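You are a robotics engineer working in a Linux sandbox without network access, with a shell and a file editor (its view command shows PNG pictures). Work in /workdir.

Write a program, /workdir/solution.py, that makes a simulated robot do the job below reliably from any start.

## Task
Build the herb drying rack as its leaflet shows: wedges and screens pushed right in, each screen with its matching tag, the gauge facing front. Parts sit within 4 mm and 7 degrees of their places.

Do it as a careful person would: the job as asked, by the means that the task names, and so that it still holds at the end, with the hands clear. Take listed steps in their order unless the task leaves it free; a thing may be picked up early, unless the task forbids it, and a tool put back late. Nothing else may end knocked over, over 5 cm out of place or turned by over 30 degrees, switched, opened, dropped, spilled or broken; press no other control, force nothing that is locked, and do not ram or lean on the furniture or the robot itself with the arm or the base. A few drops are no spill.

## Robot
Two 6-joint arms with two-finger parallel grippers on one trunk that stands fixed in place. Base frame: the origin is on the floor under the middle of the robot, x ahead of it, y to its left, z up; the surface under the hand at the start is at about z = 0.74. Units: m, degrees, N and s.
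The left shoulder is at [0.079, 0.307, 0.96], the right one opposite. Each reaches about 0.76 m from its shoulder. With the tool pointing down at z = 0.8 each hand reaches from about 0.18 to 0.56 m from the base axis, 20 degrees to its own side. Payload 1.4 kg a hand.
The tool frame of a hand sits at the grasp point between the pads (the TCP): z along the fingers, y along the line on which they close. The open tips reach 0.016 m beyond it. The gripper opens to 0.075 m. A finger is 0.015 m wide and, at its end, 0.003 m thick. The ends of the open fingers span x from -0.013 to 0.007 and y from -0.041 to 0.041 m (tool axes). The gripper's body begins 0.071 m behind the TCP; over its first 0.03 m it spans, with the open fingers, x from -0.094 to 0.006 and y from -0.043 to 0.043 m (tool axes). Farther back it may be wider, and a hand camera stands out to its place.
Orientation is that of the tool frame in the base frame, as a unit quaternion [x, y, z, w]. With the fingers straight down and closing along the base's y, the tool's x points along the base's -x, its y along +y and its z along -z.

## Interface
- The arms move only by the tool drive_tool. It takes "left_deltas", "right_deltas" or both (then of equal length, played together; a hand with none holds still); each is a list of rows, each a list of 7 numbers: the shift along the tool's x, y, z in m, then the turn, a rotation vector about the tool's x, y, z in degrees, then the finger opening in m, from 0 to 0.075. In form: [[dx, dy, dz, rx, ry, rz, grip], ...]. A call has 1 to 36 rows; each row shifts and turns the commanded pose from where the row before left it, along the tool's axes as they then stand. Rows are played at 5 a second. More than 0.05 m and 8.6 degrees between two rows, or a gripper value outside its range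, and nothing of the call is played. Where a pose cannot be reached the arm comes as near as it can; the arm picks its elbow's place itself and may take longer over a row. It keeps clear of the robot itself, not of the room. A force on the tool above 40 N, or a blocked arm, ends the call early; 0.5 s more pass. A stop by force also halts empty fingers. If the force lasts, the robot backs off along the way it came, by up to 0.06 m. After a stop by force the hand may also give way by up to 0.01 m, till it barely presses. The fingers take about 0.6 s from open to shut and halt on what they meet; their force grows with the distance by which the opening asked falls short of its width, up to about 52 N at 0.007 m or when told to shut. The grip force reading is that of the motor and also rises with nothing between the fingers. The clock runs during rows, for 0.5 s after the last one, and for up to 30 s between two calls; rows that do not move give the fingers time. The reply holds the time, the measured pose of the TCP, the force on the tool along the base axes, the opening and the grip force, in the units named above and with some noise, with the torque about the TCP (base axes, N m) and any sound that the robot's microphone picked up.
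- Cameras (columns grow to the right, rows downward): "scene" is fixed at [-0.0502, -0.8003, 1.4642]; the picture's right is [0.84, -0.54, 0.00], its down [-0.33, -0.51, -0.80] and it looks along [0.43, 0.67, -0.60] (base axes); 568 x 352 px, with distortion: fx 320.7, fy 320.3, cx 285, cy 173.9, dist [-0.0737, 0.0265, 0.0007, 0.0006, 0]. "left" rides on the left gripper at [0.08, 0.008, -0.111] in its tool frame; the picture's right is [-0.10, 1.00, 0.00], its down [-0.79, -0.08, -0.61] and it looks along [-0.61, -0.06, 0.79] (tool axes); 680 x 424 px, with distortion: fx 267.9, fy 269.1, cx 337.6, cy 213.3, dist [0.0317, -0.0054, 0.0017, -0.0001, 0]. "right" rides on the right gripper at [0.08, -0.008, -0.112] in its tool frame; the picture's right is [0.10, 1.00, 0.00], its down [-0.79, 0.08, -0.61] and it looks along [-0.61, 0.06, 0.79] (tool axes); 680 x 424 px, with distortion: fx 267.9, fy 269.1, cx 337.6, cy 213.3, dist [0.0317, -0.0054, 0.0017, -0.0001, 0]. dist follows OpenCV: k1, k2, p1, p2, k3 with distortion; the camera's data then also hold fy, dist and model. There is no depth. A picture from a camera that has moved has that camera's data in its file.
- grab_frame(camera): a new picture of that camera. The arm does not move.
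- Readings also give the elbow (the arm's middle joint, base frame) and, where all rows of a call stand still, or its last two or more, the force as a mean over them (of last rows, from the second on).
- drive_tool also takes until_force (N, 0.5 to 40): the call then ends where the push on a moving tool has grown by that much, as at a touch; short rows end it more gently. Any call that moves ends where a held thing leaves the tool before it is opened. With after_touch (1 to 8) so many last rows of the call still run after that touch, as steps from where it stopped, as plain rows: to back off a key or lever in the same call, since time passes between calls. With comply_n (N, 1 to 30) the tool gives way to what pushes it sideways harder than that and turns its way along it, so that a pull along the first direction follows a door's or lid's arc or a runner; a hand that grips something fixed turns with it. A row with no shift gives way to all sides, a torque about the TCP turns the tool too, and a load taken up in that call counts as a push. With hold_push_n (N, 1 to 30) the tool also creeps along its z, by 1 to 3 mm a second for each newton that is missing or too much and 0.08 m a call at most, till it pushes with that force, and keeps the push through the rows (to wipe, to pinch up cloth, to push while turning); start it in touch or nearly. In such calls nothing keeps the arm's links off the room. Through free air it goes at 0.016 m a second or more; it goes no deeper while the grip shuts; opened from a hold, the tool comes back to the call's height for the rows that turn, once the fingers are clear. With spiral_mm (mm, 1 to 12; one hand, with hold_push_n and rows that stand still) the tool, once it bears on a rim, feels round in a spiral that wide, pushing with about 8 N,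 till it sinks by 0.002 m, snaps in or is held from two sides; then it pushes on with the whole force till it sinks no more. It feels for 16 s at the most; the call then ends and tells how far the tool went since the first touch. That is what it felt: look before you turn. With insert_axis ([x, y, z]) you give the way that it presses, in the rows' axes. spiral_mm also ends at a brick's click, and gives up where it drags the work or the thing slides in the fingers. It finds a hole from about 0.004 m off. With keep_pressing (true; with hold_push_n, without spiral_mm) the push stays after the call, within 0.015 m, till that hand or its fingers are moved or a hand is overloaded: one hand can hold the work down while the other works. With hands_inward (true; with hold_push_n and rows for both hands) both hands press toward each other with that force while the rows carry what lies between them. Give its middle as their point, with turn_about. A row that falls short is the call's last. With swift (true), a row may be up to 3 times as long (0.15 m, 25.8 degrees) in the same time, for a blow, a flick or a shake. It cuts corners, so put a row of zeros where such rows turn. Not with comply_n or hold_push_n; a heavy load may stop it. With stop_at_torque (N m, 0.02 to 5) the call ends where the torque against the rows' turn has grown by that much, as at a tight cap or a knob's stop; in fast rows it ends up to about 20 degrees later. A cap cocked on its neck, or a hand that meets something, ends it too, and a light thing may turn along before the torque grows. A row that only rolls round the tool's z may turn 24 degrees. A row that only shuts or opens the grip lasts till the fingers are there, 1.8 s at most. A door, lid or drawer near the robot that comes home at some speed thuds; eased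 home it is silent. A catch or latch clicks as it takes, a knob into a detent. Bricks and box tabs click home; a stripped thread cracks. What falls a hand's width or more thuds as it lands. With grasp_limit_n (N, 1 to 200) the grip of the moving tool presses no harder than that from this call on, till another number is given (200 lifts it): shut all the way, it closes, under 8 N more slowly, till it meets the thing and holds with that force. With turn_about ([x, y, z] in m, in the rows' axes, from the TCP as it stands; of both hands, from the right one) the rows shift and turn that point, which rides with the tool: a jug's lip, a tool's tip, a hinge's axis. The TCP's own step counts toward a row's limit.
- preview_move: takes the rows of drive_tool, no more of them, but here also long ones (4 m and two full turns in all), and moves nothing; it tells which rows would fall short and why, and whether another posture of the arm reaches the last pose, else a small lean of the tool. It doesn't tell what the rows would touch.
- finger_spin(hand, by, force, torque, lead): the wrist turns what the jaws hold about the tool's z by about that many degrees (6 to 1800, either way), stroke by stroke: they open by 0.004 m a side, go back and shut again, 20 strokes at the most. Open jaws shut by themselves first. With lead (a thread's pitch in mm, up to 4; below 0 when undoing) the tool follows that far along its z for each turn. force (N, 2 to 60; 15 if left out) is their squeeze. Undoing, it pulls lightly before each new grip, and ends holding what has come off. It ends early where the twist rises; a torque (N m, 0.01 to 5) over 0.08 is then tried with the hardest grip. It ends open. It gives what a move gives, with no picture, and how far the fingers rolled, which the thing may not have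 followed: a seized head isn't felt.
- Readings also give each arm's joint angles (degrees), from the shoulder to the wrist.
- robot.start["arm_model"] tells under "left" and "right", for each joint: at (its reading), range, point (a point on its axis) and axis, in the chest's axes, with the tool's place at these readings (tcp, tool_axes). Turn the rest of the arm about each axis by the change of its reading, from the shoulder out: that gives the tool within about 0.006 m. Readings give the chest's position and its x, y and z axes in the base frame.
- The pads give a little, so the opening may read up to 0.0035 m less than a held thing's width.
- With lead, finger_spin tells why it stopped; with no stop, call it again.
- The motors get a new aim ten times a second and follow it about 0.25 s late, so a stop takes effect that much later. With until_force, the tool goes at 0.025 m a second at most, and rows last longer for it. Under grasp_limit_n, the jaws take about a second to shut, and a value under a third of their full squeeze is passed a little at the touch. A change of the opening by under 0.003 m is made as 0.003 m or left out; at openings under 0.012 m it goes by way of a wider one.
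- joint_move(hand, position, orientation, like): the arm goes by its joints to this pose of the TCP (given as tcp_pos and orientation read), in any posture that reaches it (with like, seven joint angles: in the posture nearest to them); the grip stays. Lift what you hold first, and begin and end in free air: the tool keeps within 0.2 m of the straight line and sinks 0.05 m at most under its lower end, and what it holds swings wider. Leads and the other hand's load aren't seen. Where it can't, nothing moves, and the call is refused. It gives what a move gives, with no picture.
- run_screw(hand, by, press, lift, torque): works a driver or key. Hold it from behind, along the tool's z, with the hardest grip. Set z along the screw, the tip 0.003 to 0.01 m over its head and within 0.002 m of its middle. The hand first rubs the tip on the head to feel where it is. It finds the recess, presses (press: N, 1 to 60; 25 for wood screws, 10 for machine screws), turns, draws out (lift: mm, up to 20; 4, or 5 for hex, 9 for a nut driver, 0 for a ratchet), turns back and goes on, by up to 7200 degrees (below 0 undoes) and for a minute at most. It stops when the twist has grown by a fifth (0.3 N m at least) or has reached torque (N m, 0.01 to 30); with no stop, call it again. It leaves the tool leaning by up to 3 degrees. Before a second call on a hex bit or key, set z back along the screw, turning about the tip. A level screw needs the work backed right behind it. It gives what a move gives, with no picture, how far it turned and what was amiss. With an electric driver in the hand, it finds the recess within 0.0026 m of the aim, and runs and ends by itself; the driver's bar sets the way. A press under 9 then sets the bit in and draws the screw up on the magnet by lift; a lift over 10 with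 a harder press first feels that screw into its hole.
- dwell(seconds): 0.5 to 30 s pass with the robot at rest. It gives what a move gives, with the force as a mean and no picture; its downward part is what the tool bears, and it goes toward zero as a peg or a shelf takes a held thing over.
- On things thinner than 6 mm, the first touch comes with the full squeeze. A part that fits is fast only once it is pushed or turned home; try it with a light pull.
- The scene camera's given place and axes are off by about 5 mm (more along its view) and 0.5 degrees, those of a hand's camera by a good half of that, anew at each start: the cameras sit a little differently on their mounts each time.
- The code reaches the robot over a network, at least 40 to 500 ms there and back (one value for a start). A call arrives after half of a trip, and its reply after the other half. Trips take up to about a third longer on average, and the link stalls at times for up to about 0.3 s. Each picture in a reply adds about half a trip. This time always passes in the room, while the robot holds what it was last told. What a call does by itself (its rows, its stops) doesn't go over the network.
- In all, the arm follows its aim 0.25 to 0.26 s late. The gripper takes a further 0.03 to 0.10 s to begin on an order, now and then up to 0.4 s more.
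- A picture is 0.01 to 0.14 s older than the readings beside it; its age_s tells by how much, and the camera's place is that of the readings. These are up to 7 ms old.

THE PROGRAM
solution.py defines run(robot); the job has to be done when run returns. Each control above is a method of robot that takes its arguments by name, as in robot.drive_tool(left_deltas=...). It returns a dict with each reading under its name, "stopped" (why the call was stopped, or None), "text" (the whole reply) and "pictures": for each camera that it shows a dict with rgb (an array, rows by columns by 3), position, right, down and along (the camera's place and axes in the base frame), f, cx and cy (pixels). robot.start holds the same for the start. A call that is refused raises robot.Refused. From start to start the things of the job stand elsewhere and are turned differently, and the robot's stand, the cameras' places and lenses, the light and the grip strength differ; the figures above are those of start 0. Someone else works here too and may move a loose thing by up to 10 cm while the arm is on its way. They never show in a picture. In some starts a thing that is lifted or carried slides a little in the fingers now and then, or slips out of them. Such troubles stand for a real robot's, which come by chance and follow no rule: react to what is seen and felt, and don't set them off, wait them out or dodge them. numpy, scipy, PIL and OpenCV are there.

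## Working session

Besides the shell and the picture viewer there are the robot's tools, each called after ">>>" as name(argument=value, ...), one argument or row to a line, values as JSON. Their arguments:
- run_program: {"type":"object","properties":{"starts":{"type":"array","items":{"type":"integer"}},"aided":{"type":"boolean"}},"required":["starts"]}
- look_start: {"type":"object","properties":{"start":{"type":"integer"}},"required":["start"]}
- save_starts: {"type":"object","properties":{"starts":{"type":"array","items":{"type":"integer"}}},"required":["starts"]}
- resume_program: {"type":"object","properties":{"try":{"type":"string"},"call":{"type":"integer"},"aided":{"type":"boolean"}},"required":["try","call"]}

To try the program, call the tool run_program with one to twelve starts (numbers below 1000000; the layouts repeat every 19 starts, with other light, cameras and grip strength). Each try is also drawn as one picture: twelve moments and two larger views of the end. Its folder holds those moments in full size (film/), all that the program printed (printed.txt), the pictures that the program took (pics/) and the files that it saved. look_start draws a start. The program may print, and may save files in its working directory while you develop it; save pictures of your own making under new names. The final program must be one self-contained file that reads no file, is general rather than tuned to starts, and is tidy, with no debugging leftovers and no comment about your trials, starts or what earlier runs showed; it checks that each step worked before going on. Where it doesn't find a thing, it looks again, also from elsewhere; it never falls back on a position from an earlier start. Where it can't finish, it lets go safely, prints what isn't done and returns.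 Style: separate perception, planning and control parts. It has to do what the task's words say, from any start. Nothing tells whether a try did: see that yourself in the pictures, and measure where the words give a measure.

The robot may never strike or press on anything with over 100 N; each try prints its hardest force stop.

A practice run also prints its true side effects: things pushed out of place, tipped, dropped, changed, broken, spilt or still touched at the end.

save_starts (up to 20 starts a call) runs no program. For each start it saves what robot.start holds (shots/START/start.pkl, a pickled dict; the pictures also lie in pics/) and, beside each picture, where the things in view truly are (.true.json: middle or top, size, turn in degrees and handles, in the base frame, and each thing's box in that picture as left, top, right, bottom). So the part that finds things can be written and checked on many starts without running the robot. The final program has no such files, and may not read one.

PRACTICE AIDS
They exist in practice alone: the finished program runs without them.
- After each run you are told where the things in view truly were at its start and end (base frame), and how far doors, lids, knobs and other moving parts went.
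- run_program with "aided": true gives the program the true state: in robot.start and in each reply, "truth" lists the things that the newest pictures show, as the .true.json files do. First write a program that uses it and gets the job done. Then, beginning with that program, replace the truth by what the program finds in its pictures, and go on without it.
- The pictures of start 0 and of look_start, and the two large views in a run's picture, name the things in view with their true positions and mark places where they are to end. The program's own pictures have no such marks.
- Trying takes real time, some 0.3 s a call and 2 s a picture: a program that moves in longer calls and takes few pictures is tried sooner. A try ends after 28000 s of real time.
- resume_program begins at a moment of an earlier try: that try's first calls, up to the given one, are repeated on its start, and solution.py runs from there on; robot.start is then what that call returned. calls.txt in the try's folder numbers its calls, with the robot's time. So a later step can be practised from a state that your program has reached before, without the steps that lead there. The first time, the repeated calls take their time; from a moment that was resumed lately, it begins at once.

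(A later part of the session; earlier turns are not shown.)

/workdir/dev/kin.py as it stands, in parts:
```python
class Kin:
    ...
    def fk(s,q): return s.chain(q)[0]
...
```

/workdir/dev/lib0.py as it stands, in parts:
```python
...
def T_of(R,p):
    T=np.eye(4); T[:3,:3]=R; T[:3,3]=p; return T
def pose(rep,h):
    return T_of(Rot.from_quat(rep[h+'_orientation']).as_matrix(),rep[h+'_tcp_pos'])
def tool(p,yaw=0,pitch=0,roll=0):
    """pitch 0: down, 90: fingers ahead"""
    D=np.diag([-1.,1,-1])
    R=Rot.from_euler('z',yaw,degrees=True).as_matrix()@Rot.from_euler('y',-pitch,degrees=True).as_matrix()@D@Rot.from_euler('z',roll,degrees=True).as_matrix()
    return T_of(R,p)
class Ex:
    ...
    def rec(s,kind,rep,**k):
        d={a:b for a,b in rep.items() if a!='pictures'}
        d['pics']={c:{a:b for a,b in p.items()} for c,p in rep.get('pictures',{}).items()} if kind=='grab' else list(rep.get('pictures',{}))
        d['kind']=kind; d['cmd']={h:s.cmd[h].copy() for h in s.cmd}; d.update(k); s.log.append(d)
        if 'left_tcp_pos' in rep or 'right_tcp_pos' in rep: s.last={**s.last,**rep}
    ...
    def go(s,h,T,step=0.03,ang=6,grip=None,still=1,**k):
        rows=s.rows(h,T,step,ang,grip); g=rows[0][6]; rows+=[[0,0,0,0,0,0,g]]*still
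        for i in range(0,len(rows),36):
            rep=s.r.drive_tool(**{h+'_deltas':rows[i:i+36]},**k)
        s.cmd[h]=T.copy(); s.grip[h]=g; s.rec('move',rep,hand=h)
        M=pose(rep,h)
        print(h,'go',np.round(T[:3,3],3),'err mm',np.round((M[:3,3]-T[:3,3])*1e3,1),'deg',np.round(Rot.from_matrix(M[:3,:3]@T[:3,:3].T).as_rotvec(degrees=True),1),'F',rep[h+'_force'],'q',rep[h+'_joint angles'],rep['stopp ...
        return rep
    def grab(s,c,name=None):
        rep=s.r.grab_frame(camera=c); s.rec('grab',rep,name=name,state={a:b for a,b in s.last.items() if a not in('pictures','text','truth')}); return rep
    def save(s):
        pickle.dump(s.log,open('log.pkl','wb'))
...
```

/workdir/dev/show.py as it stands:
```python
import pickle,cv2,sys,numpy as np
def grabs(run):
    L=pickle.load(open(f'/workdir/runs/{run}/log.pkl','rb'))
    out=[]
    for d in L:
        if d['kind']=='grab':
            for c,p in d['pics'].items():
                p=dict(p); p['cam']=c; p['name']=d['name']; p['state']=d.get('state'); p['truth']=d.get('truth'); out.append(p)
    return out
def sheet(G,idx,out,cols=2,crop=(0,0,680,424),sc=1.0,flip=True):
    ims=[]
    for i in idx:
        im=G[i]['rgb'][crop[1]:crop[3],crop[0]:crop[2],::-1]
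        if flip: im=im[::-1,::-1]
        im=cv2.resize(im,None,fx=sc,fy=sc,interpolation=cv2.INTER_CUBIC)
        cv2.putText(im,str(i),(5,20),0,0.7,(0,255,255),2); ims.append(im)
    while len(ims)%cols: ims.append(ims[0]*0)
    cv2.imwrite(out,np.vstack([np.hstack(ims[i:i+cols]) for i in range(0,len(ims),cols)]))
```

View /workdir/v/a.png

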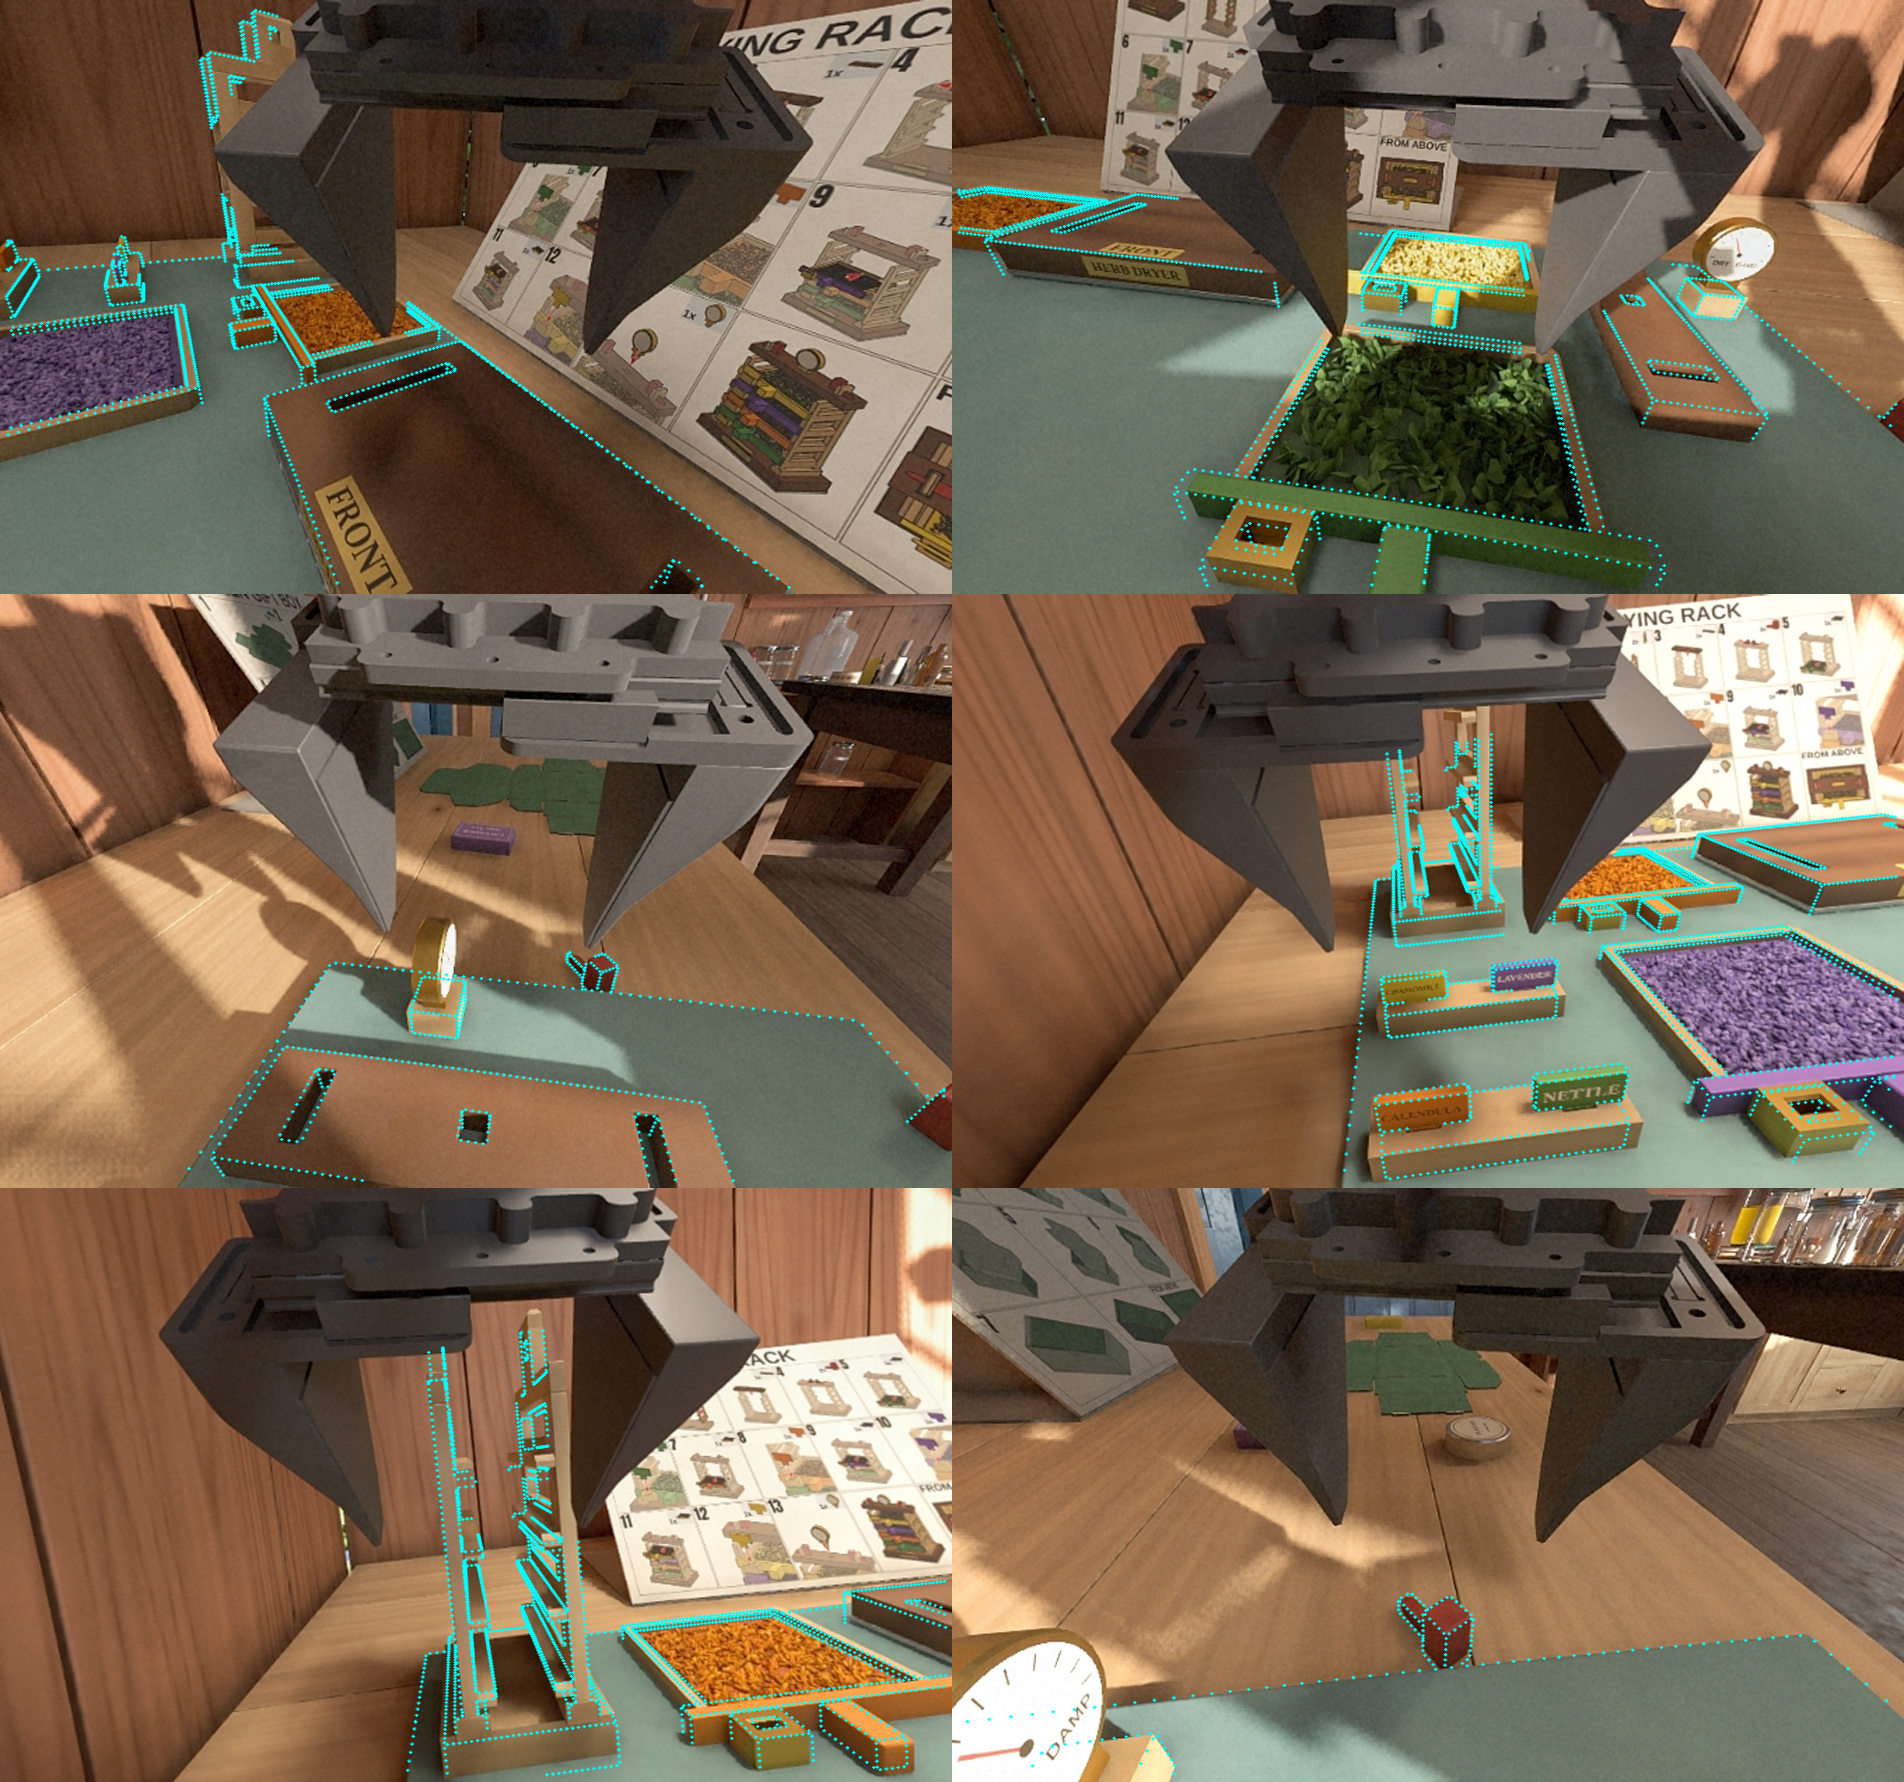

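```bash
cd /workdir; cat > dev/kin2.py <<'E'
def Rz(a):
    c,s=np.cos(a),np.sin(a); R=np.zeros(np.shape(a)+(3,3)); R[...,0,0]=c;R[...,1,1]=c;R[...,0,1]=-s;R[...,1,0]=s;R[...,2,2]=1; return R
def Ry(a):
    c,s=np.cos(a),np.sin(a); R=np.zeros(np.shape(a)+(3,3)); R[...,0,0]=c;R[...,2,2]=c;R[...,0,2]=s;R[...,2,0]=-s;R[...,1,1]=1; return R
def Rx(a):
    c,s=np.cos(a),np.sin(a); R=np.zeros(np.shape(a)+(3,3)); R[...,1,1]=c;R[...,2,2]=c;R[...,1,2]=-s;R[...,2,1]=s;R[...,0,0]=1; return R
R0=np.array([[0,0,1.],[0,1,0],[-1,0,0]])
LIM=np.array([[-148,148],[-88,118],[2,175],[-88,88],[2,178],[-118,118.]])
def ik2(h,T):
    """returns q (deg, reading convention), margin to limits (deg; negative when out)"""
    sg=1 if h=='right' else -1
    M=T[...,:3,:3]@R0.T; W=T[...,:3,3]-M@np.array([0.1663,0,-0.0441])-[0.06,-0.3*sg,0.96]
    a1=np.arctan2(W[...,1],W[...,0]); M=Rz(-a1)@M
    a5=np.arcsin(np.clip(M[...,1,0],-1,1)); b=np.arctan2(-M[...,2,0],M[...,0,0]); a6=np.arctan2(-M[...,1,2],M[...,1,1])
    r=np.hypot(W[...,0],W[...,1])-0.02-0.074*np.cos(b); z=W[...,2]+0.074*np.sin(b)
    l1,l2=0.264,np.hypot(0.245,0.06); c=(r*r+z*z-l1*l1-l2*l2)/(2*l1*l2); e=np.arccos(np.clip(c,-1,1))
    a2=np.arctan2(r,z)-np.arctan2(l2*np.sin(e),l1+l2*np.cos(e)); a3=e-np.arctan2(0.245,0.06)
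    q=np.degrees(np.stack([sg*a1,a2,a3+np.pi/2,b-a2-a3,-sg*a5+np.pi/2,sg*a6],-1))
    m=np.minimum(q-LIM[:,0],LIM[:,1]-q).min(-1); m=np.minimum(m,np.where(c>1,-(c-1)*100,np.degrees(e)/2))
    return q,m
def hand_pts():
    P=[]
    for z,x0,x1,y in((0.016,-0.008,0.008,0.042),(-0.02,-0.03,0.008,0.047),(-0.05,-0.06,0.008,0.055),(-0.071,-0.095,0.008,0.06),(-0.10,-0.095,0.008,0.06),(-0.14,-0.08,0.0,0.035)):
        P+=[(x,s,z) for x in np.linspace(x0,x1,6) for s in np.linspace(-y,y,7)]
    P+=[(0.08+a,b,-0.112+c) for a in(-0.02,0.025) for b in(-0.03,0,0.03) for c in(-0.03,0.015)]
    return np.array(P)
def clear(T,obst,m=0.015):
    P=hand_pts()@T[:3,:3].T+T[:3,3]
    for Tb,half in obst:
        Q=np.abs((P-Tb[:3,3])@Tb[:3,:3])-half
        if np.linalg.norm(np.maximum(Q,0),axis=1).min()<m: return False
    return True
E
cat dev/explib.py dev/kin.py dev/kin2.py > dev/lib0.py
cat > dev/survey2.py <<'E'
def look(p,yaw,pitch,gap=0.05,xoff=0.035,roll=0):
    T=tool([0,0,0],yaw,pitch,roll)
    T[:3,3]=np.array(p)-T[:3,:3]@np.array([xoff,0,gap])
    return T
def run(robot):
    e=Ex(robot); rng=np.random.default_rng(1)
    K={h:Kin(robot.start['arm_model'][h]) for h in('left','right')}
    tr=robot.start['truth']
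    fr=[t for t in tr if t['name']=='side frame' and t['yaw']<0][0]
    a=np.radians(fr['yaw']+90); Rb=Rz(a); Tb=T_of(Rb,np.array(fr['centre'])*[1,1,0]+[0,0,0.752]-Rb@[0.089,0.391,0])
    W=lambda p:Tb[:3,:3]@np.array(p)+Tb[:3,3]
    obst=[(T_of(Rb,W([0,0,0])),np.array([0.4,0.8,0.026])),(T_of(Rb,W([0.089,0.365,0.12])),np.array([0.055,0.042,0.12])),(T_of(Rb,W([0.08,-0.41,0.035])),np.array([0.05,0.07,0.035])),
          (T_of(Rb@Ry(np.radians(35)),W([0.31,0,0.12])),np.array([0.01,0.23,0.17])),(T_of(np.eye(3),[0,0,0.85]),np.array([0.13,0.42,0.08])),(T_of(Rb,W([0,0.75,0])),np.array([1,0.15,1])),(T_of(Rb,W([-0.08,0.365,0.02])),np.array([0.05,0.05,0.02]))]
    def jpath(h,T):
        q0,_=ik2(h,e.cmd[h]); q1,m=ik2(h,T)
        if m<4: return None
        n=2
        while True:
            P=[K[h].fk(q0+(q1-q0)*t) for t in np.linspace(0,1,n)]
            if all(np.linalg.norm(A[:3,3]-B[:3,3])<0.04 and Rot.from_matrix(A[:3,:3].T@B[:3,:3]).magnitude()<0.13 for A,B in zip(P,P[1:])): break
            n+=1
        return P if all(clear(A,obst) for A in P[1:]) else None
    def follow(h,P,g=0.075):
        rows=[]
        for A in P[1:]:
            rows+=e.rows(h,A,0.049,8.5,g); e.cmd[h]=A
        rows+=[[0,0,0,0,0,0,g]]*2; e.grip[h]=g
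        for i in range(0,len(rows),36):
            rep=robot.drive_tool(**{h+'_deltas':rows[i:i+36]}); e.rec('move',rep,hand=h)
            if rep['stopped']: print(rep['stopped']); e.cmd[h]=pose(rep,h); return
    def view(h,T,name):
        P=jpath(h,T)
        if P is None: return False
        follow(h,P); e.grab(h,name); return True
    def rand(h,spots,n):
        for p,name,pr in spots:
            k=0
            for _ in range(400):
                T=look(W(p),rng.uniform(-100,100),rng.uniform(*pr),rng.uniform(0.04,0.1),rng.uniform(0.0,0.04),rng.uniform(-30,30))
                if view(h,T,name): k+=1
                if k==n: break
            print(name,k)
    print(view('left',tool([0.3,0.35,1.02],0,20),'home'),view('right',tool([0.3,-0.35,1.02],0,20),'home'))
    rand('right',[((0.04,0,0.03),'base',(0,60)),((-0.08,-0.2,0.02),'screen',(-10,40)),((0.03,-0.38,0.03),'bar',(-10,50)),((-0.1,-0.38,0.03),'wedge',(-20,40)),((0,-0.1,0.15),'high',(10,60))],4)
    view('right',tool([0.3,-0.35,1.02],0,20),'home')
    rand('left',[((0.04,0,0.03),'base',(0,60)),((-0.08,0.2,0.02),'screen',(-10,40)),((-0.08,0.365,0.03),'tags',(-10,50)),((0.05,0.35,0.07),'frames',(30,80)),((0.05,0.35,0.14),'frames',(30,90)),((0.08,0.35,0.21),'frames',(30,90))],4)
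    view('left',tool([0.3,0.35,1.02],0,20),'home')
    if HANDS:
        follow('right',jpath('right',tool([0.33,-0.12,0.93],0,0)))
        e.grab('scene','hand')
        obst[:]=obst[:2]
        for T in (tool([0.36,0.07,1.05],-75,70),tool([0.33,0.07,1.0],-70,65)):
            print(view('left',T,'hand'))
        e.go('right',e.cmd['right'],grip=0.0,still=4); e.grab('left','handshut'); e.grab('right','shut')
        follow('right',jpath('right',tool([0.35,-0.14,0.93],-80,0)),0.0); e.grab('left','handshut')
        e.go('right',e.cmd['right'],grip=0.075,still=4); e.grab('left','hand')
        e.go('right',e.cmd['right'],grip=0.03,still=4); e.grab('left','hand30'); e.grab('right','30')
        follow('right',jpath('right',tool([0.35,-0.20,0.93],100,0)),0.03); e.grab('left','hand30')
        e.go('left',e.cmd['left'],grip=0.0,still=4); e.grab('left','shut')
    e.save()
E
(cat dev/lib0.py dev/survey2.py; echo HANDS=True) > solution.py; python3 - <<'E'
import sys; sys.path.insert(0,'dev')
from lib0 import *
d=pickle.load(open('shots/0/start.pkl','rb'))
for h in('left','right'):
    K=Kin(d['arm_model'][h]); q=np.array([20,30,70,10,60,-40.]); print(ik2(h,K.fk(q)))
for T in (tool([0.36,0.07,1.05],-75,70),tool([0.33,0.07,1.0],-70,65)): print(ik2('left',T))
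for T in (tool([0.35,-0.14,0.93],-80,0),tool([0.35,-0.20,0.93],100,0)): print(ik2('right',T))
E
```

```text
(array([ 20.01167018,  29.99238307,  70.00575833,  10.0053066 ,
        60.00834183, -39.99722238]), np.float64(28.122486607960937))
(array([ 20.00811766,  29.9895538 ,  69.99324762,  10.02199656,
        60.00603102, -39.99097227]), np.float64(28.11623125419292))
(array([ 19.56330566, -11.60238044, 122.26885513,  12.01632465,
        39.30031305, -26.40285256]), np.float64(37.300313054100535))
(array([ 25.21859575, -17.18619774, 135.01937652,   5.470013  ,
        50.32688513, -22.75345671]), np.float64(39.980623482485555))
(array([ 21.38650443,  11.39004848, 103.4565972 ,  65.15335432,
        90.        , 101.38650443]), np.float64(16.613495573111067))
(array([ 26.9306062 ,  10.7544366 , 104.22242493,  65.02313848,
        90.        , -73.0693938 ]), np.float64(22.97686152389639))
```

>>> run_program(
  starts=[0],
  aided=true,
)

```text
start 0: the program ran to its end; ended at 173 s after 110 calls; force stops 0; side effects: none; picture: runs/004_start0/film.png
truly, at the start (base frame, m): side frame middle [0.575, 0.26, 0.872], turned -95.0 degrees; side frame middle [0.57, 0.208, 0.872], turned 85.0 degrees; top bar middle [0.474, -0.455, 0.76], turned -5.0 degrees; wedge key middle [0.4, -0.573, 0.752], turned 117.0 degrees; wedge key middle [0.257, -0.479, 0.764], turned 27.0 degrees; humidity gauge middle [0.498, -0.523, 0.788], turned -95.0 degrees; nettle screen middle [0.357, -0.32, 0.76], turned -95.0 degrees; nettle tag middle [0.366, 0.22, 0.771], turned -95.0 degrees; calendula screen middle [0.551, 0.075, 0.76], turned -95.0 degrees; calendula tag middle [0.371, 0.282, 0.771], turned -95.0 degrees; lavender screen middle [0.392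, 0.089, 0.76], turned -95.0 degrees; lavender tag middle [0.435, 0.214, 0.771], turned -95.0 degrees; chamomile screen middle [0.516, -0.334, 0.76], turned -95.0 degrees; chamomile tag middle [0.441, 0.276, 0.771], turned -95.0 degrees; teal work board middle [0.452, -0.122, 0.757], turned -95.0 degrees; rack base middle [0.527, -0.129, 0.765], turned -95.0 degrees
truly, at the end (base frame, m): side frame middle [0.575, 0.26, 0.872], turned -95.0 degrees; side frame middle [0.57, 0.208, 0.872], turned 85.0 degrees; top bar middle [0.474, -0.455, 0.76], turned -5.0 degrees; wedge key middle [0.4, -0.573, 0.752], turned 117.0 degrees; wedge key middle [0.257, -0.479, 0.764], turned 27.0 degrees; humidity gauge middle [0.498, -0.523, 0.788], turned -95.0 degrees; nettle screen middle [0.357, -0.32, 0.76], turned -95.0 degrees; calendula screen middle [0.551, 0.075, 0.76], turned -95.0 degrees; lavender screen middle [0.392, 0.089, 0.76], turned -95.0 degrees; chamomile screen middle [0.516, -0.334, 0.76], turned -95.0 degrees; teal work board middle [0.452, -0.122, 0.757], turned -95.0 degrees; rack base middle [0.527, -0.129, 0.765], turned -95.0 degrees; herb drying rack leaflet middle [0.76, -0.136, 0.873], turned -98.0 degrees
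True True
base 4
screen 4
bar 4
wedge 4
high 4
base 4
screen 4
tags 4
frames 4
frames 4
frames 4
False
False
right go [ 0.33 -0.12  0.93] err mm [-1.3 -0.1 -0.6] deg [ 0. -0.  0.] F [-0.7, -0.1, -0.4] q [29.9, 20.2, 0.0, 92.2, 67.5, 90.0, 29.8] None
right go [ 0.35 -0.14  0.93] err mm [-0.2  0.1 -0.5] deg [ 0.1  0.1 -0. ] F [0.3, -0.6, 0.3] q [21.4, 11.5, 0.0, 103.5, 65.2, 89.9, 101.3] None
right go [ 0.35 -0.14  0.93] err mm [-0.4  0.1 -0.5] deg [-0.   0.2 -0. ] F [-0.5, -0.7, -0.5] q [21.4, 11.5, 0.0, 103.5, 65.2, 89.9, 101.3] None
left go [0.514 0.189 1.023] err mm [-0.  -0.3 -1.2] deg [-0.1  0.  -0.1] F [-0.7, 0.1, -0.5] q [29.5, 13.3, 0.0, 102.3, 13.2, 147.5, 36.5] None
```

```bash
cd /workdir; python3 - <<'E'
s=open('dev/survey2.py').read()
a=s.index("    rand('right',"); b=s.index("    if HANDS")
open('solution.py','w').write(open('dev/lib0.py').read()+s[:a]+s[b:]+"\nHANDS=True\n")
E
```

```text
(no output)
```

>>> run_program(
  starts=[0],
  aided=true,
)

```text
start 0: the program ran to its end; ended at 35 s after 24 calls; force stops 0; side effects: none; picture: runs/005_start0/film.png
truly, at the start (base frame, m): side frame middle [0.575, 0.26, 0.872], turned -95.0 degrees; side frame middle [0.57, 0.208, 0.872], turned 85.0 degrees; top bar middle [0.474, -0.455, 0.76], turned -5.0 degrees; wedge key middle [0.4, -0.573, 0.752], turned 117.0 degrees; wedge key middle [0.257, -0.479, 0.764], turned 27.0 degrees; humidity gauge middle [0.498, -0.523, 0.788], turned -95.0 degrees; nettle screen middle [0.357, -0.32, 0.76], turned -95.0 degrees; nettle tag middle [0.366, 0.22, 0.771], turned -95.0 degrees; calendula screen middle [0.551, 0.075, 0.76], turned -95.0 degrees; calendula tag middle [0.371, 0.282, 0.771], turned -95.0 degrees; lavender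 screen middle [0.392, 0.089, 0.76], turned -95.0 degrees; lavender tag middle [0.435, 0.214, 0.771], turned -95.0 degrees; chamomile screen middle [0.516, -0.334, 0.76], turned -95.0 degrees; chamomile tag middle [0.441, 0.276, 0.771], turned -95.0 degrees; teal work board middle [0.452, -0.122, 0.757], turned -95.0 degrees; rack base middle [0.527, -0.129, 0.765], turned -95.0 degrees
truly, at the end (base frame, m): side frame middle [0.575, 0.26, 0.872], turned -95.0 degrees; side frame middle [0.57, 0.208, 0.872], turned 85.0 degrees; top bar middle [0.474, -0.455, 0.76], turned -5.0 degrees; wedge key middle [0.4, -0.573, 0.752], turned 117.0 degrees; wedge key middle [0.257, -0.479, 0.764], turned 27.0 degrees; humidity gauge middle [0.498, -0.523, 0.788], turned -95.0 degrees; nettle screen middle [0.357, -0.32, 0.76], turned -95.0 degrees; calendula screen middle [0.551, 0.075, 0.76], turned -95.0 degrees; lavender screen middle [0.392, 0.089, 0.76], turned -95.0 degrees; chamomile screen middle [0.516, -0.334, 0.76], turned -95.0 degrees; teal work board middle [0.452, -0.122, 0.757], turned -95.0 degrees; rack base middle [0.527, -0.129, 0.765], turned -95.0 degrees; herb drying rack leaflet middle [0.76, -0.136, 0.873], turned -98.0 degrees
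True True
True
True
right go [ 0.33 -0.12  0.93] err mm [-0.5 -0.2 -0.2] deg [0.2 0.1 0.2] F [0.3, 0.1, -0.3] q [29.7, 20.4, 0.0, 91.9, 67.7, 89.8, 29.6] None
right go [ 0.35 -0.14  0.93] err mm [-0.4  0.2 -0.8] deg [-0.2  0.1 -0. ] F [-0.3, 0.7, -1.0] q [21.5, 11.6, 0.0, 103.3, 65.3, 90.1, 101.5] None
right go [ 0.35 -0.14  0.93] err mm [-0.3  0.3 -0.7] deg [-0.   0.2  0.1] F [-0.5, 0.7, -0.7] q [21.4, 11.5, 0.0, 103.5, 65.1, 90.0, 101.4] None
left go [0.33 0.07 1.  ] err mm [ 1.1 -0.2  0.5] deg [-0.1 -0.1 -0. ] F [0.4, -0.3, -0.1] q [25.2, -17.0, 0.0, 134.8, 5.5, 50.4, -22.9] None
```

```bash
cd /workdir; (cat dev/lib0.py dev/survey2.py; echo HANDS=False) > solution.py;  python3 -c "
import sys; sys.path.insert(0,'dev')
from show import *
G=grabs('005_start0'); print([(i,g['name'],g['cam']) for i,g in enumerate(G)])
for g in G: g['rgb']=(255*(g['rgb']/255.)**0.6).astype(np.uint8)
sheet(G,[i for i,g in enumerate(G) if g['cam']!='scene' and g['name']!='home'],'v/a.png',3,(100,0,580,424),1.3)
"
```

```text
[(0, 'home', 'left'), (1, 'home', 'right'), (2, 'hand', 'scene'), (3, 'hand', 'left'), (4, 'hand', 'left'), (5, 'handshut', 'left'), (6, 'shut', 'right'), (7, 'handshut', 'left'), (8, 'hand', 'left'), (9, 'hand30', 'left'), (10, '30', 'right'), (11, 'hand30', 'left'), (12, 'shut', 'left')]
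```

View /workdir/v/a.png

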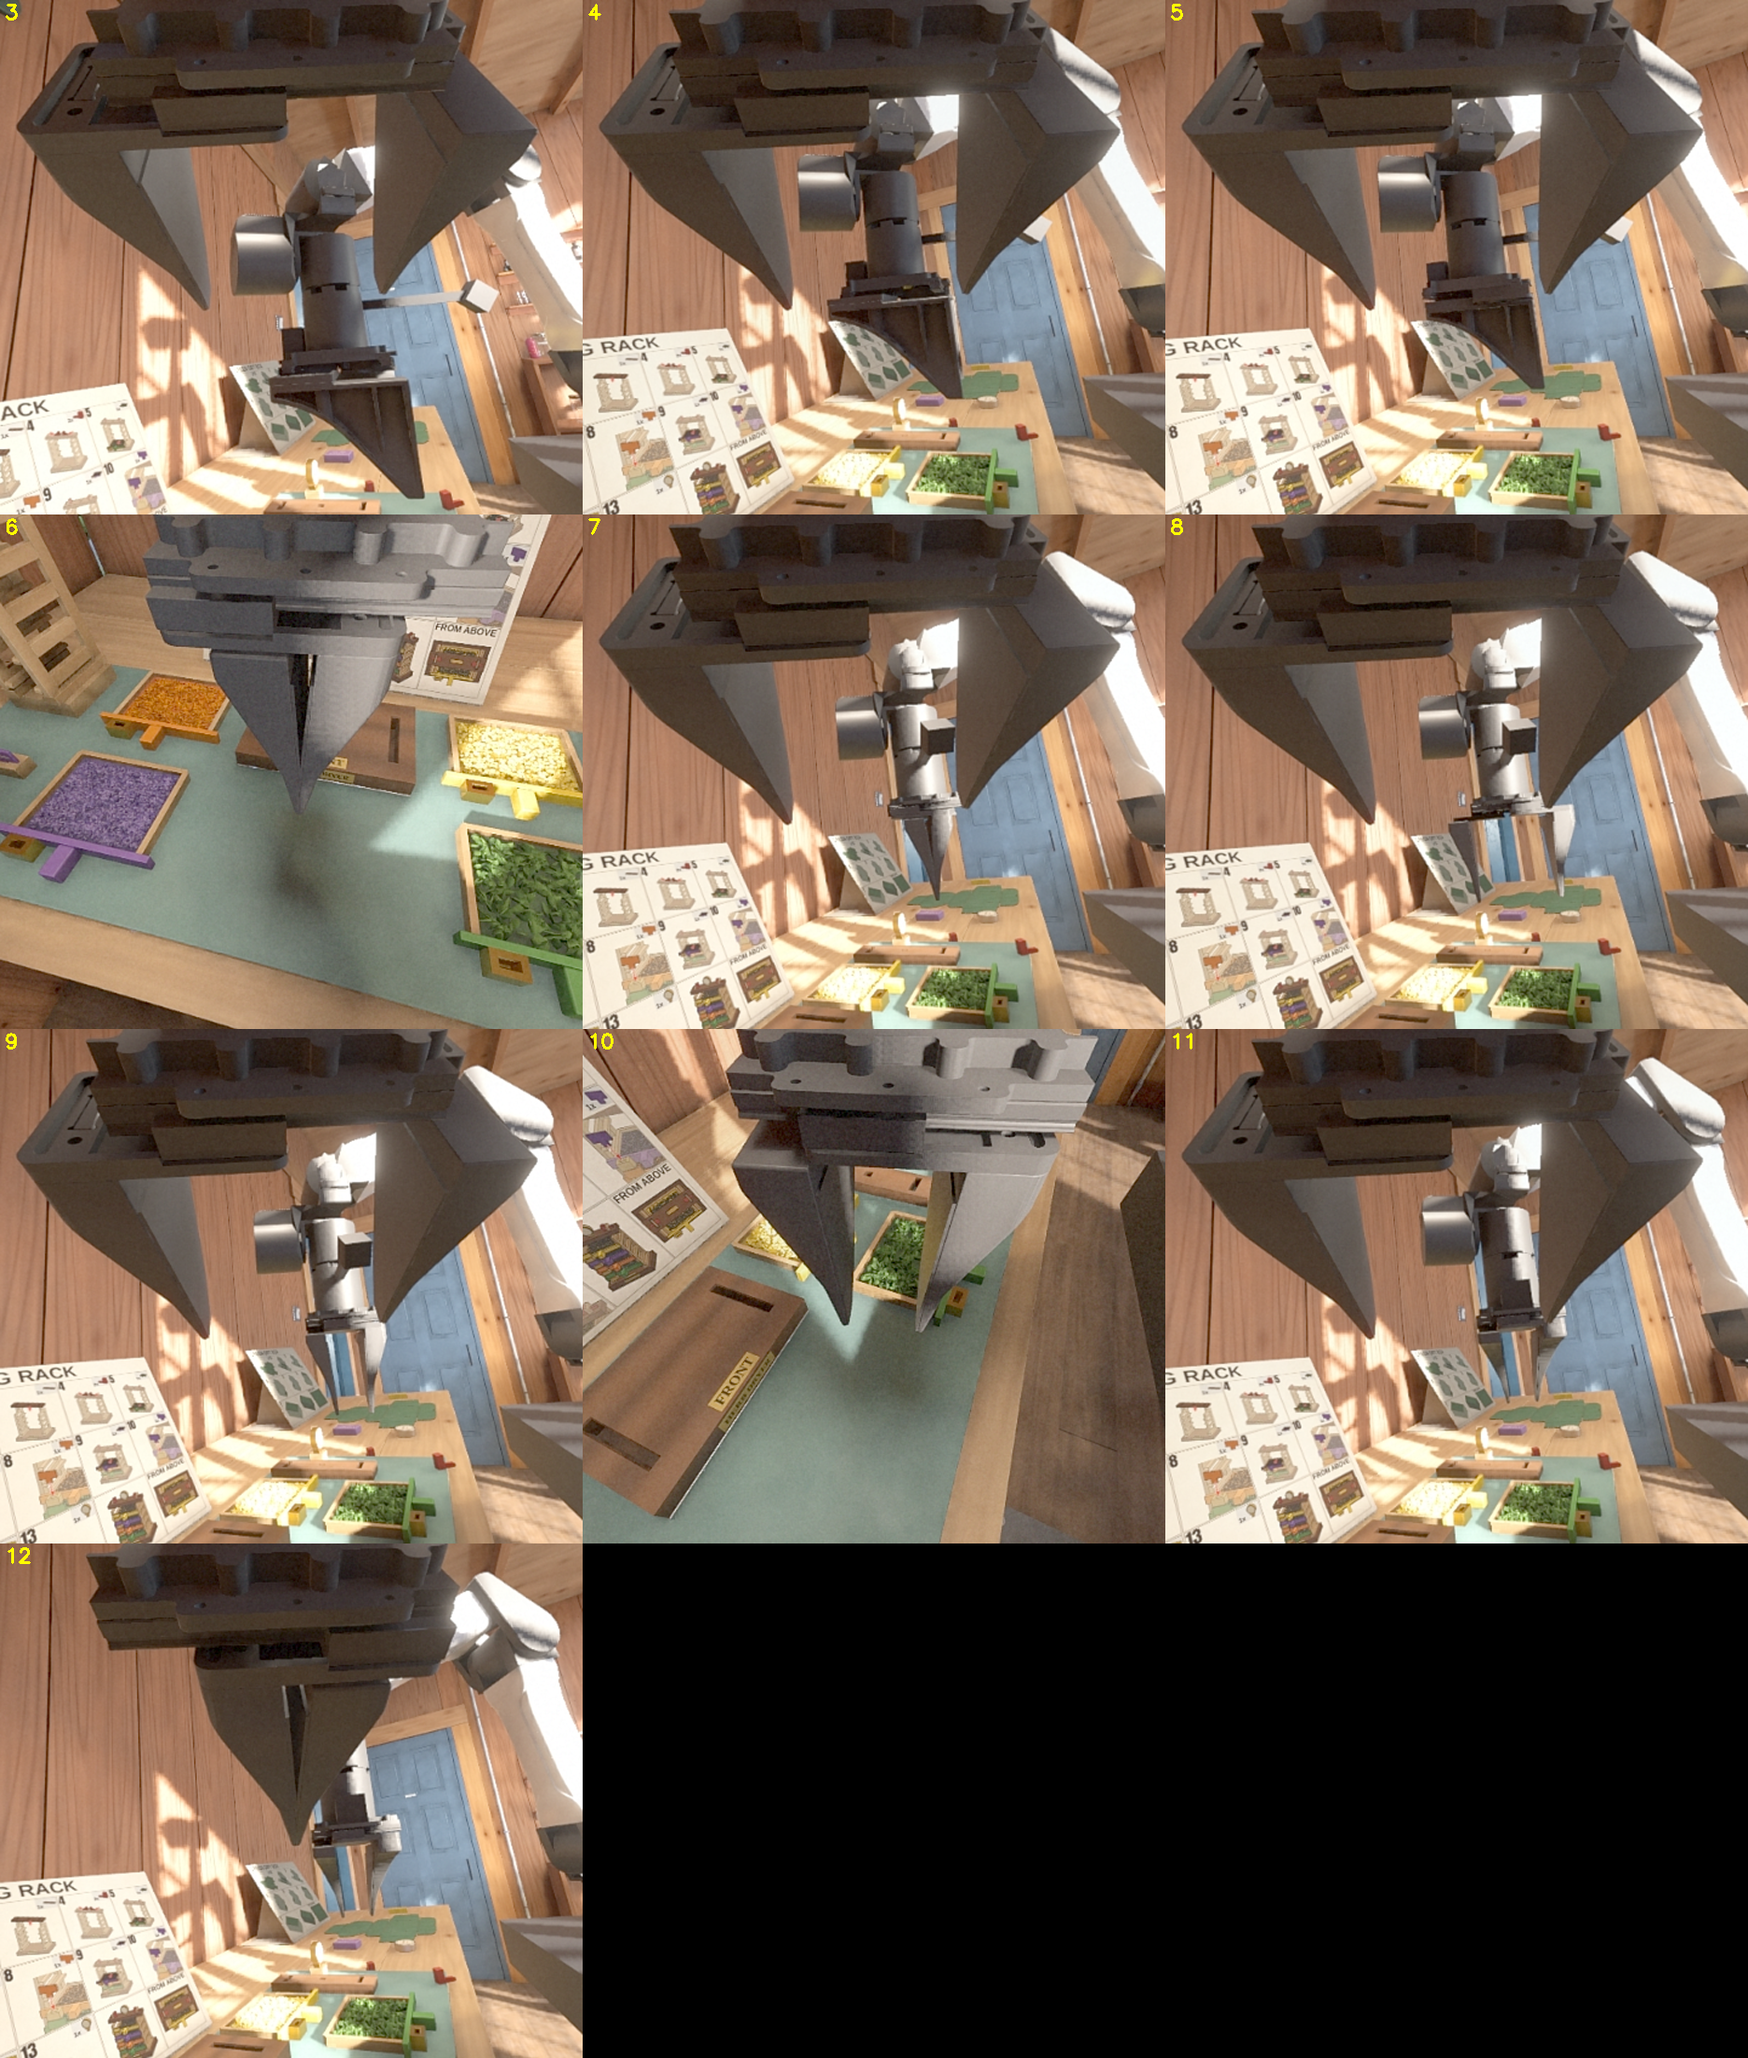

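>>> run_program(
  starts=[2,6,12],
  aided=true,
)

```text
start 2: the program ran to its end; ended at 156 s after 86 calls; force stops 0; side effects: none; picture: runs/006_start2/film.png
truly, at the start (base frame, m): side frame middle [0.488, 0.34, 0.872], turned -85.0 degrees; side frame middle [0.493, 0.288, 0.872], turned 95.0 degrees; top bar middle [0.516, -0.381, 0.76], turned 5.0 degrees; wedge key middle [0.296, -0.387, 0.764], turned 51.0 degrees; wedge key middle [0.402, -0.463, 0.764], turned 6.0 degrees; humidity gauge middle [0.552, -0.443, 0.788], turned -85.0 degrees; nettle screen middle [0.377, -0.269, 0.76], turned -85.0 degrees; nettle tag middle [0.289, 0.264, 0.771], turned -85.0 degrees; calendula screen middle [0.498, 0.154, 0.76], turned -85.0 degrees; calendula tag middle [0.283, 0.326, 0.771], turned -85.0 degrees; lavender screen middle [0.338, 0.139, 0.76], turned -85.0 degrees; lavender tag middle [0.359, 0.271, 0.771], turned -85.0 degrees; chamomile screen middle [0.536, -0.254, 0.76], turned -85.0 degrees; chamomile tag middle [0.353, 0.333, 0.771], turned -85.0 degrees; teal work board middle [0.435, -0.058, 0.757], turned -85.0 degrees; rack base middle [0.51, -0.05, 0.765], turned -85.0 degrees
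truly, at the end (base frame, m): side frame middle [0.488, 0.34, 0.872], turned -85.0 degrees; side frame middle [0.493, 0.288, 0.872], turned 95.0 degrees; top bar middle [0.516, -0.381, 0.76], turned 5.0 degrees; wedge key middle [0.296, -0.387, 0.764], turned 51.0 degrees; wedge key middle [0.402, -0.463, 0.764], turned 6.0 degrees; humidity gauge middle [0.552, -0.443, 0.788], turned -85.0 degrees; nettle screen middle [0.377, -0.269, 0.76], turned -85.0 degrees; calendula screen middle [0.498, 0.154, 0.76], turned -85.0 degrees; lavender screen middle [0.338, 0.139, 0.76], turned -85.0 degrees; chamomile screen middle [0.536, -0.254, 0.76], turned -85.0 degrees; teal work board middle [0.435, -0.058, 0.757], turned -85.0 degrees; rack base middle [0.51, -0.05, 0.765], turned -85.0 degrees
True True
base 4
screen 4
bar 4
wedge 4
high 4
base 4
screen 4
tags 4
frames 4
frames 4
frames 0

start 6: the program ran to its end; ended at 144 s after 94 calls; force stops 0; side effects: none; picture: runs/006_start6/film.png
truly, at the start (base frame, m): side frame middle [0.525, 0.359, 0.872], turned -90.0 degrees; side frame middle [0.525, 0.307, 0.872], turned 90.0 degrees; top bar middle [0.488, -0.362, 0.76], turned 0.0 degrees; wedge key middle [0.282, -0.051, 0.764], turned -177.0 degrees; wedge key middle [0.363, -0.459, 0.764], turned -5.0 degrees; humidity gauge middle [0.519, -0.427, 0.788], turned -90.0 degrees; nettle screen middle [0.36, -0.238, 0.76], turned -90.0 degrees; nettle tag middle [0.32, 0.301, 0.771], turned -90.0 degrees; calendula screen middle [0.518, 0.173, 0.76], turned -90.0 degrees; calendula tag middle [0.32, 0.363, 0.771], turned -90.0 degrees; lavender screen middle [0.358, 0.172, 0.76], turned -90.0 degrees; lavender tag middle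 [0.39, 0.301, 0.771], turned -90.0 degrees; chamomile screen middle [0.52, -0.237, 0.76], turned -90.0 degrees; chamomile tag middle [0.39, 0.363, 0.771], turned -90.0 degrees; teal work board middle [0.437, -0.032, 0.757], turned -90.0 degrees; rack base middle [0.512, -0.032, 0.765], turned -90.0 degrees
truly, at the end (base frame, m): side frame middle [0.525, 0.359, 0.872], turned -90.0 degrees; side frame middle [0.525, 0.307, 0.872], turned 90.0 degrees; top bar middle [0.488, -0.362, 0.76], turned 0.0 degrees; wedge key middle [0.282, -0.051, 0.764], turned -177.0 degrees; wedge key middle [0.363, -0.459, 0.764], turned -5.0 degrees; humidity gauge middle [0.519, -0.427, 0.788], turned -90.0 degrees; nettle screen middle [0.36, -0.238, 0.76], turned -90.0 degrees; nettle tag middle [0.32, 0.301, 0.771], turned -90.0 degrees; calendula screen middle [0.518, 0.173, 0.76], turned -90.0 degrees; calendula tag middle [0.32, 0.363, 0.771], turned -90.0 degrees; lavender screen middle [0.358, 0.172, 0.76], turned -90.0 degrees; lavender tag middle [0.39, 0.301, 0.771], turned -90.0 degrees; chamomile screen middle [0.52, -0.237, 0.76], turned -90.0 degrees; chamomile tag middle [0.39, 0.363, 0.771], turned -90.0 degrees; teal work board middle [0.437, -0.032, 0.757], turned -90.0 degrees; plantain salve tin middle [0.365, -0.663, 0.749], turned -90.0 degrees
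True True
base 4
screen 4
bar 4
wedge 4
high 4
base 4
screen 4
tags 4
frames 4
stopped in row 11 (left hand): the arm was blocked; the commanded pose is now the measured one
frames 4
frames 4

start 12: the program ran to its end; ended at 169 s after 86 calls; force stops 0; side effects: none; picture: runs/006_start12/film.png
truly, at the start (base frame, m): side frame middle [0.508, 0.254, 0.872], turned -95.0 degrees; side frame middle [0.503, 0.203, 0.872], turned 85.0 degrees; top bar middle [0.4, -0.459, 0.76], turned -5.0 degrees; wedge key middle [0.198, -0.453, 0.764], turned 81.0 degrees; wedge key middle [0.229, -0.548, 0.764], turned 84.0 degrees; humidity gauge middle [0.423, -0.527, 0.788], turned -95.0 degrees; nettle screen middle [0.284, -0.323, 0.76], turned -95.0 degrees; nettle tag middle [0.299, 0.217, 0.771], turned -95.0 degrees; calendula screen middle [0.483, 0.07, 0.76], turned -95.0 degrees; calendula tag middle [0.304, 0.279, 0.771], turned -95.0 degrees; lavender screen middle [0.323, 0.085, 0.76], turned -95.0 degrees; lavender tag middle [0.368, 0.211, 0.771], turned -95.0 degrees; chamomile screen middle [0.444, -0.338, 0.76], turned -95.0 degrees; chamomile tag middle [0.374, 0.272, 0.771], turned -95.0 degrees; teal work board middle [0.381, -0.126, 0.757], turned -95.0 degrees; rack base middle [0.456, -0.133, 0.765], turned -95.0 degrees
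truly, at the end (base frame, m): side frame middle [0.508, 0.254, 0.872], turned -95.0 degrees; side frame middle [0.503, 0.203, 0.872], turned 85.0 degrees; top bar middle [0.4, -0.459, 0.76], turned -5.0 degrees; wedge key middle [0.198, -0.453, 0.764], turned 81.0 degrees; wedge key middle [0.229, -0.548, 0.764], turned 84.0 degrees; humidity gauge middle [0.423, -0.527, 0.788], turned -95.0 degrees; nettle screen middle [0.284, -0.323, 0.76], turned -95.0 degrees; nettle tag middle [0.299, 0.217, 0.771], turned -95.0 degrees; calendula screen middle [0.483, 0.07, 0.76], turned -95.0 degrees; calendula tag middle [0.304, 0.279, 0.771], turned -95.0 degrees; lavender screen middle [0.323, 0.085, 0.76], turned -95.0 degrees; lavender tag middle [0.368, 0.211, 0.771], turned -95.0 degrees; chamomile screen middle [0.444, -0.338, 0.76], turned -95.0 degrees; chamomile tag middle [0.374, 0.272, 0.771], turned -95.0 degrees; rack base middle [0.456, -0.133, 0.765], turned -95.0 degrees; teal work board middle [0.381, -0.126, 0.757], turned -95.0 degrees
True True
base 4
screen 4
bar 4
wedge 4
high 4
base 0
screen 4
tags 4
frames 4
frames 4
frames 3
```

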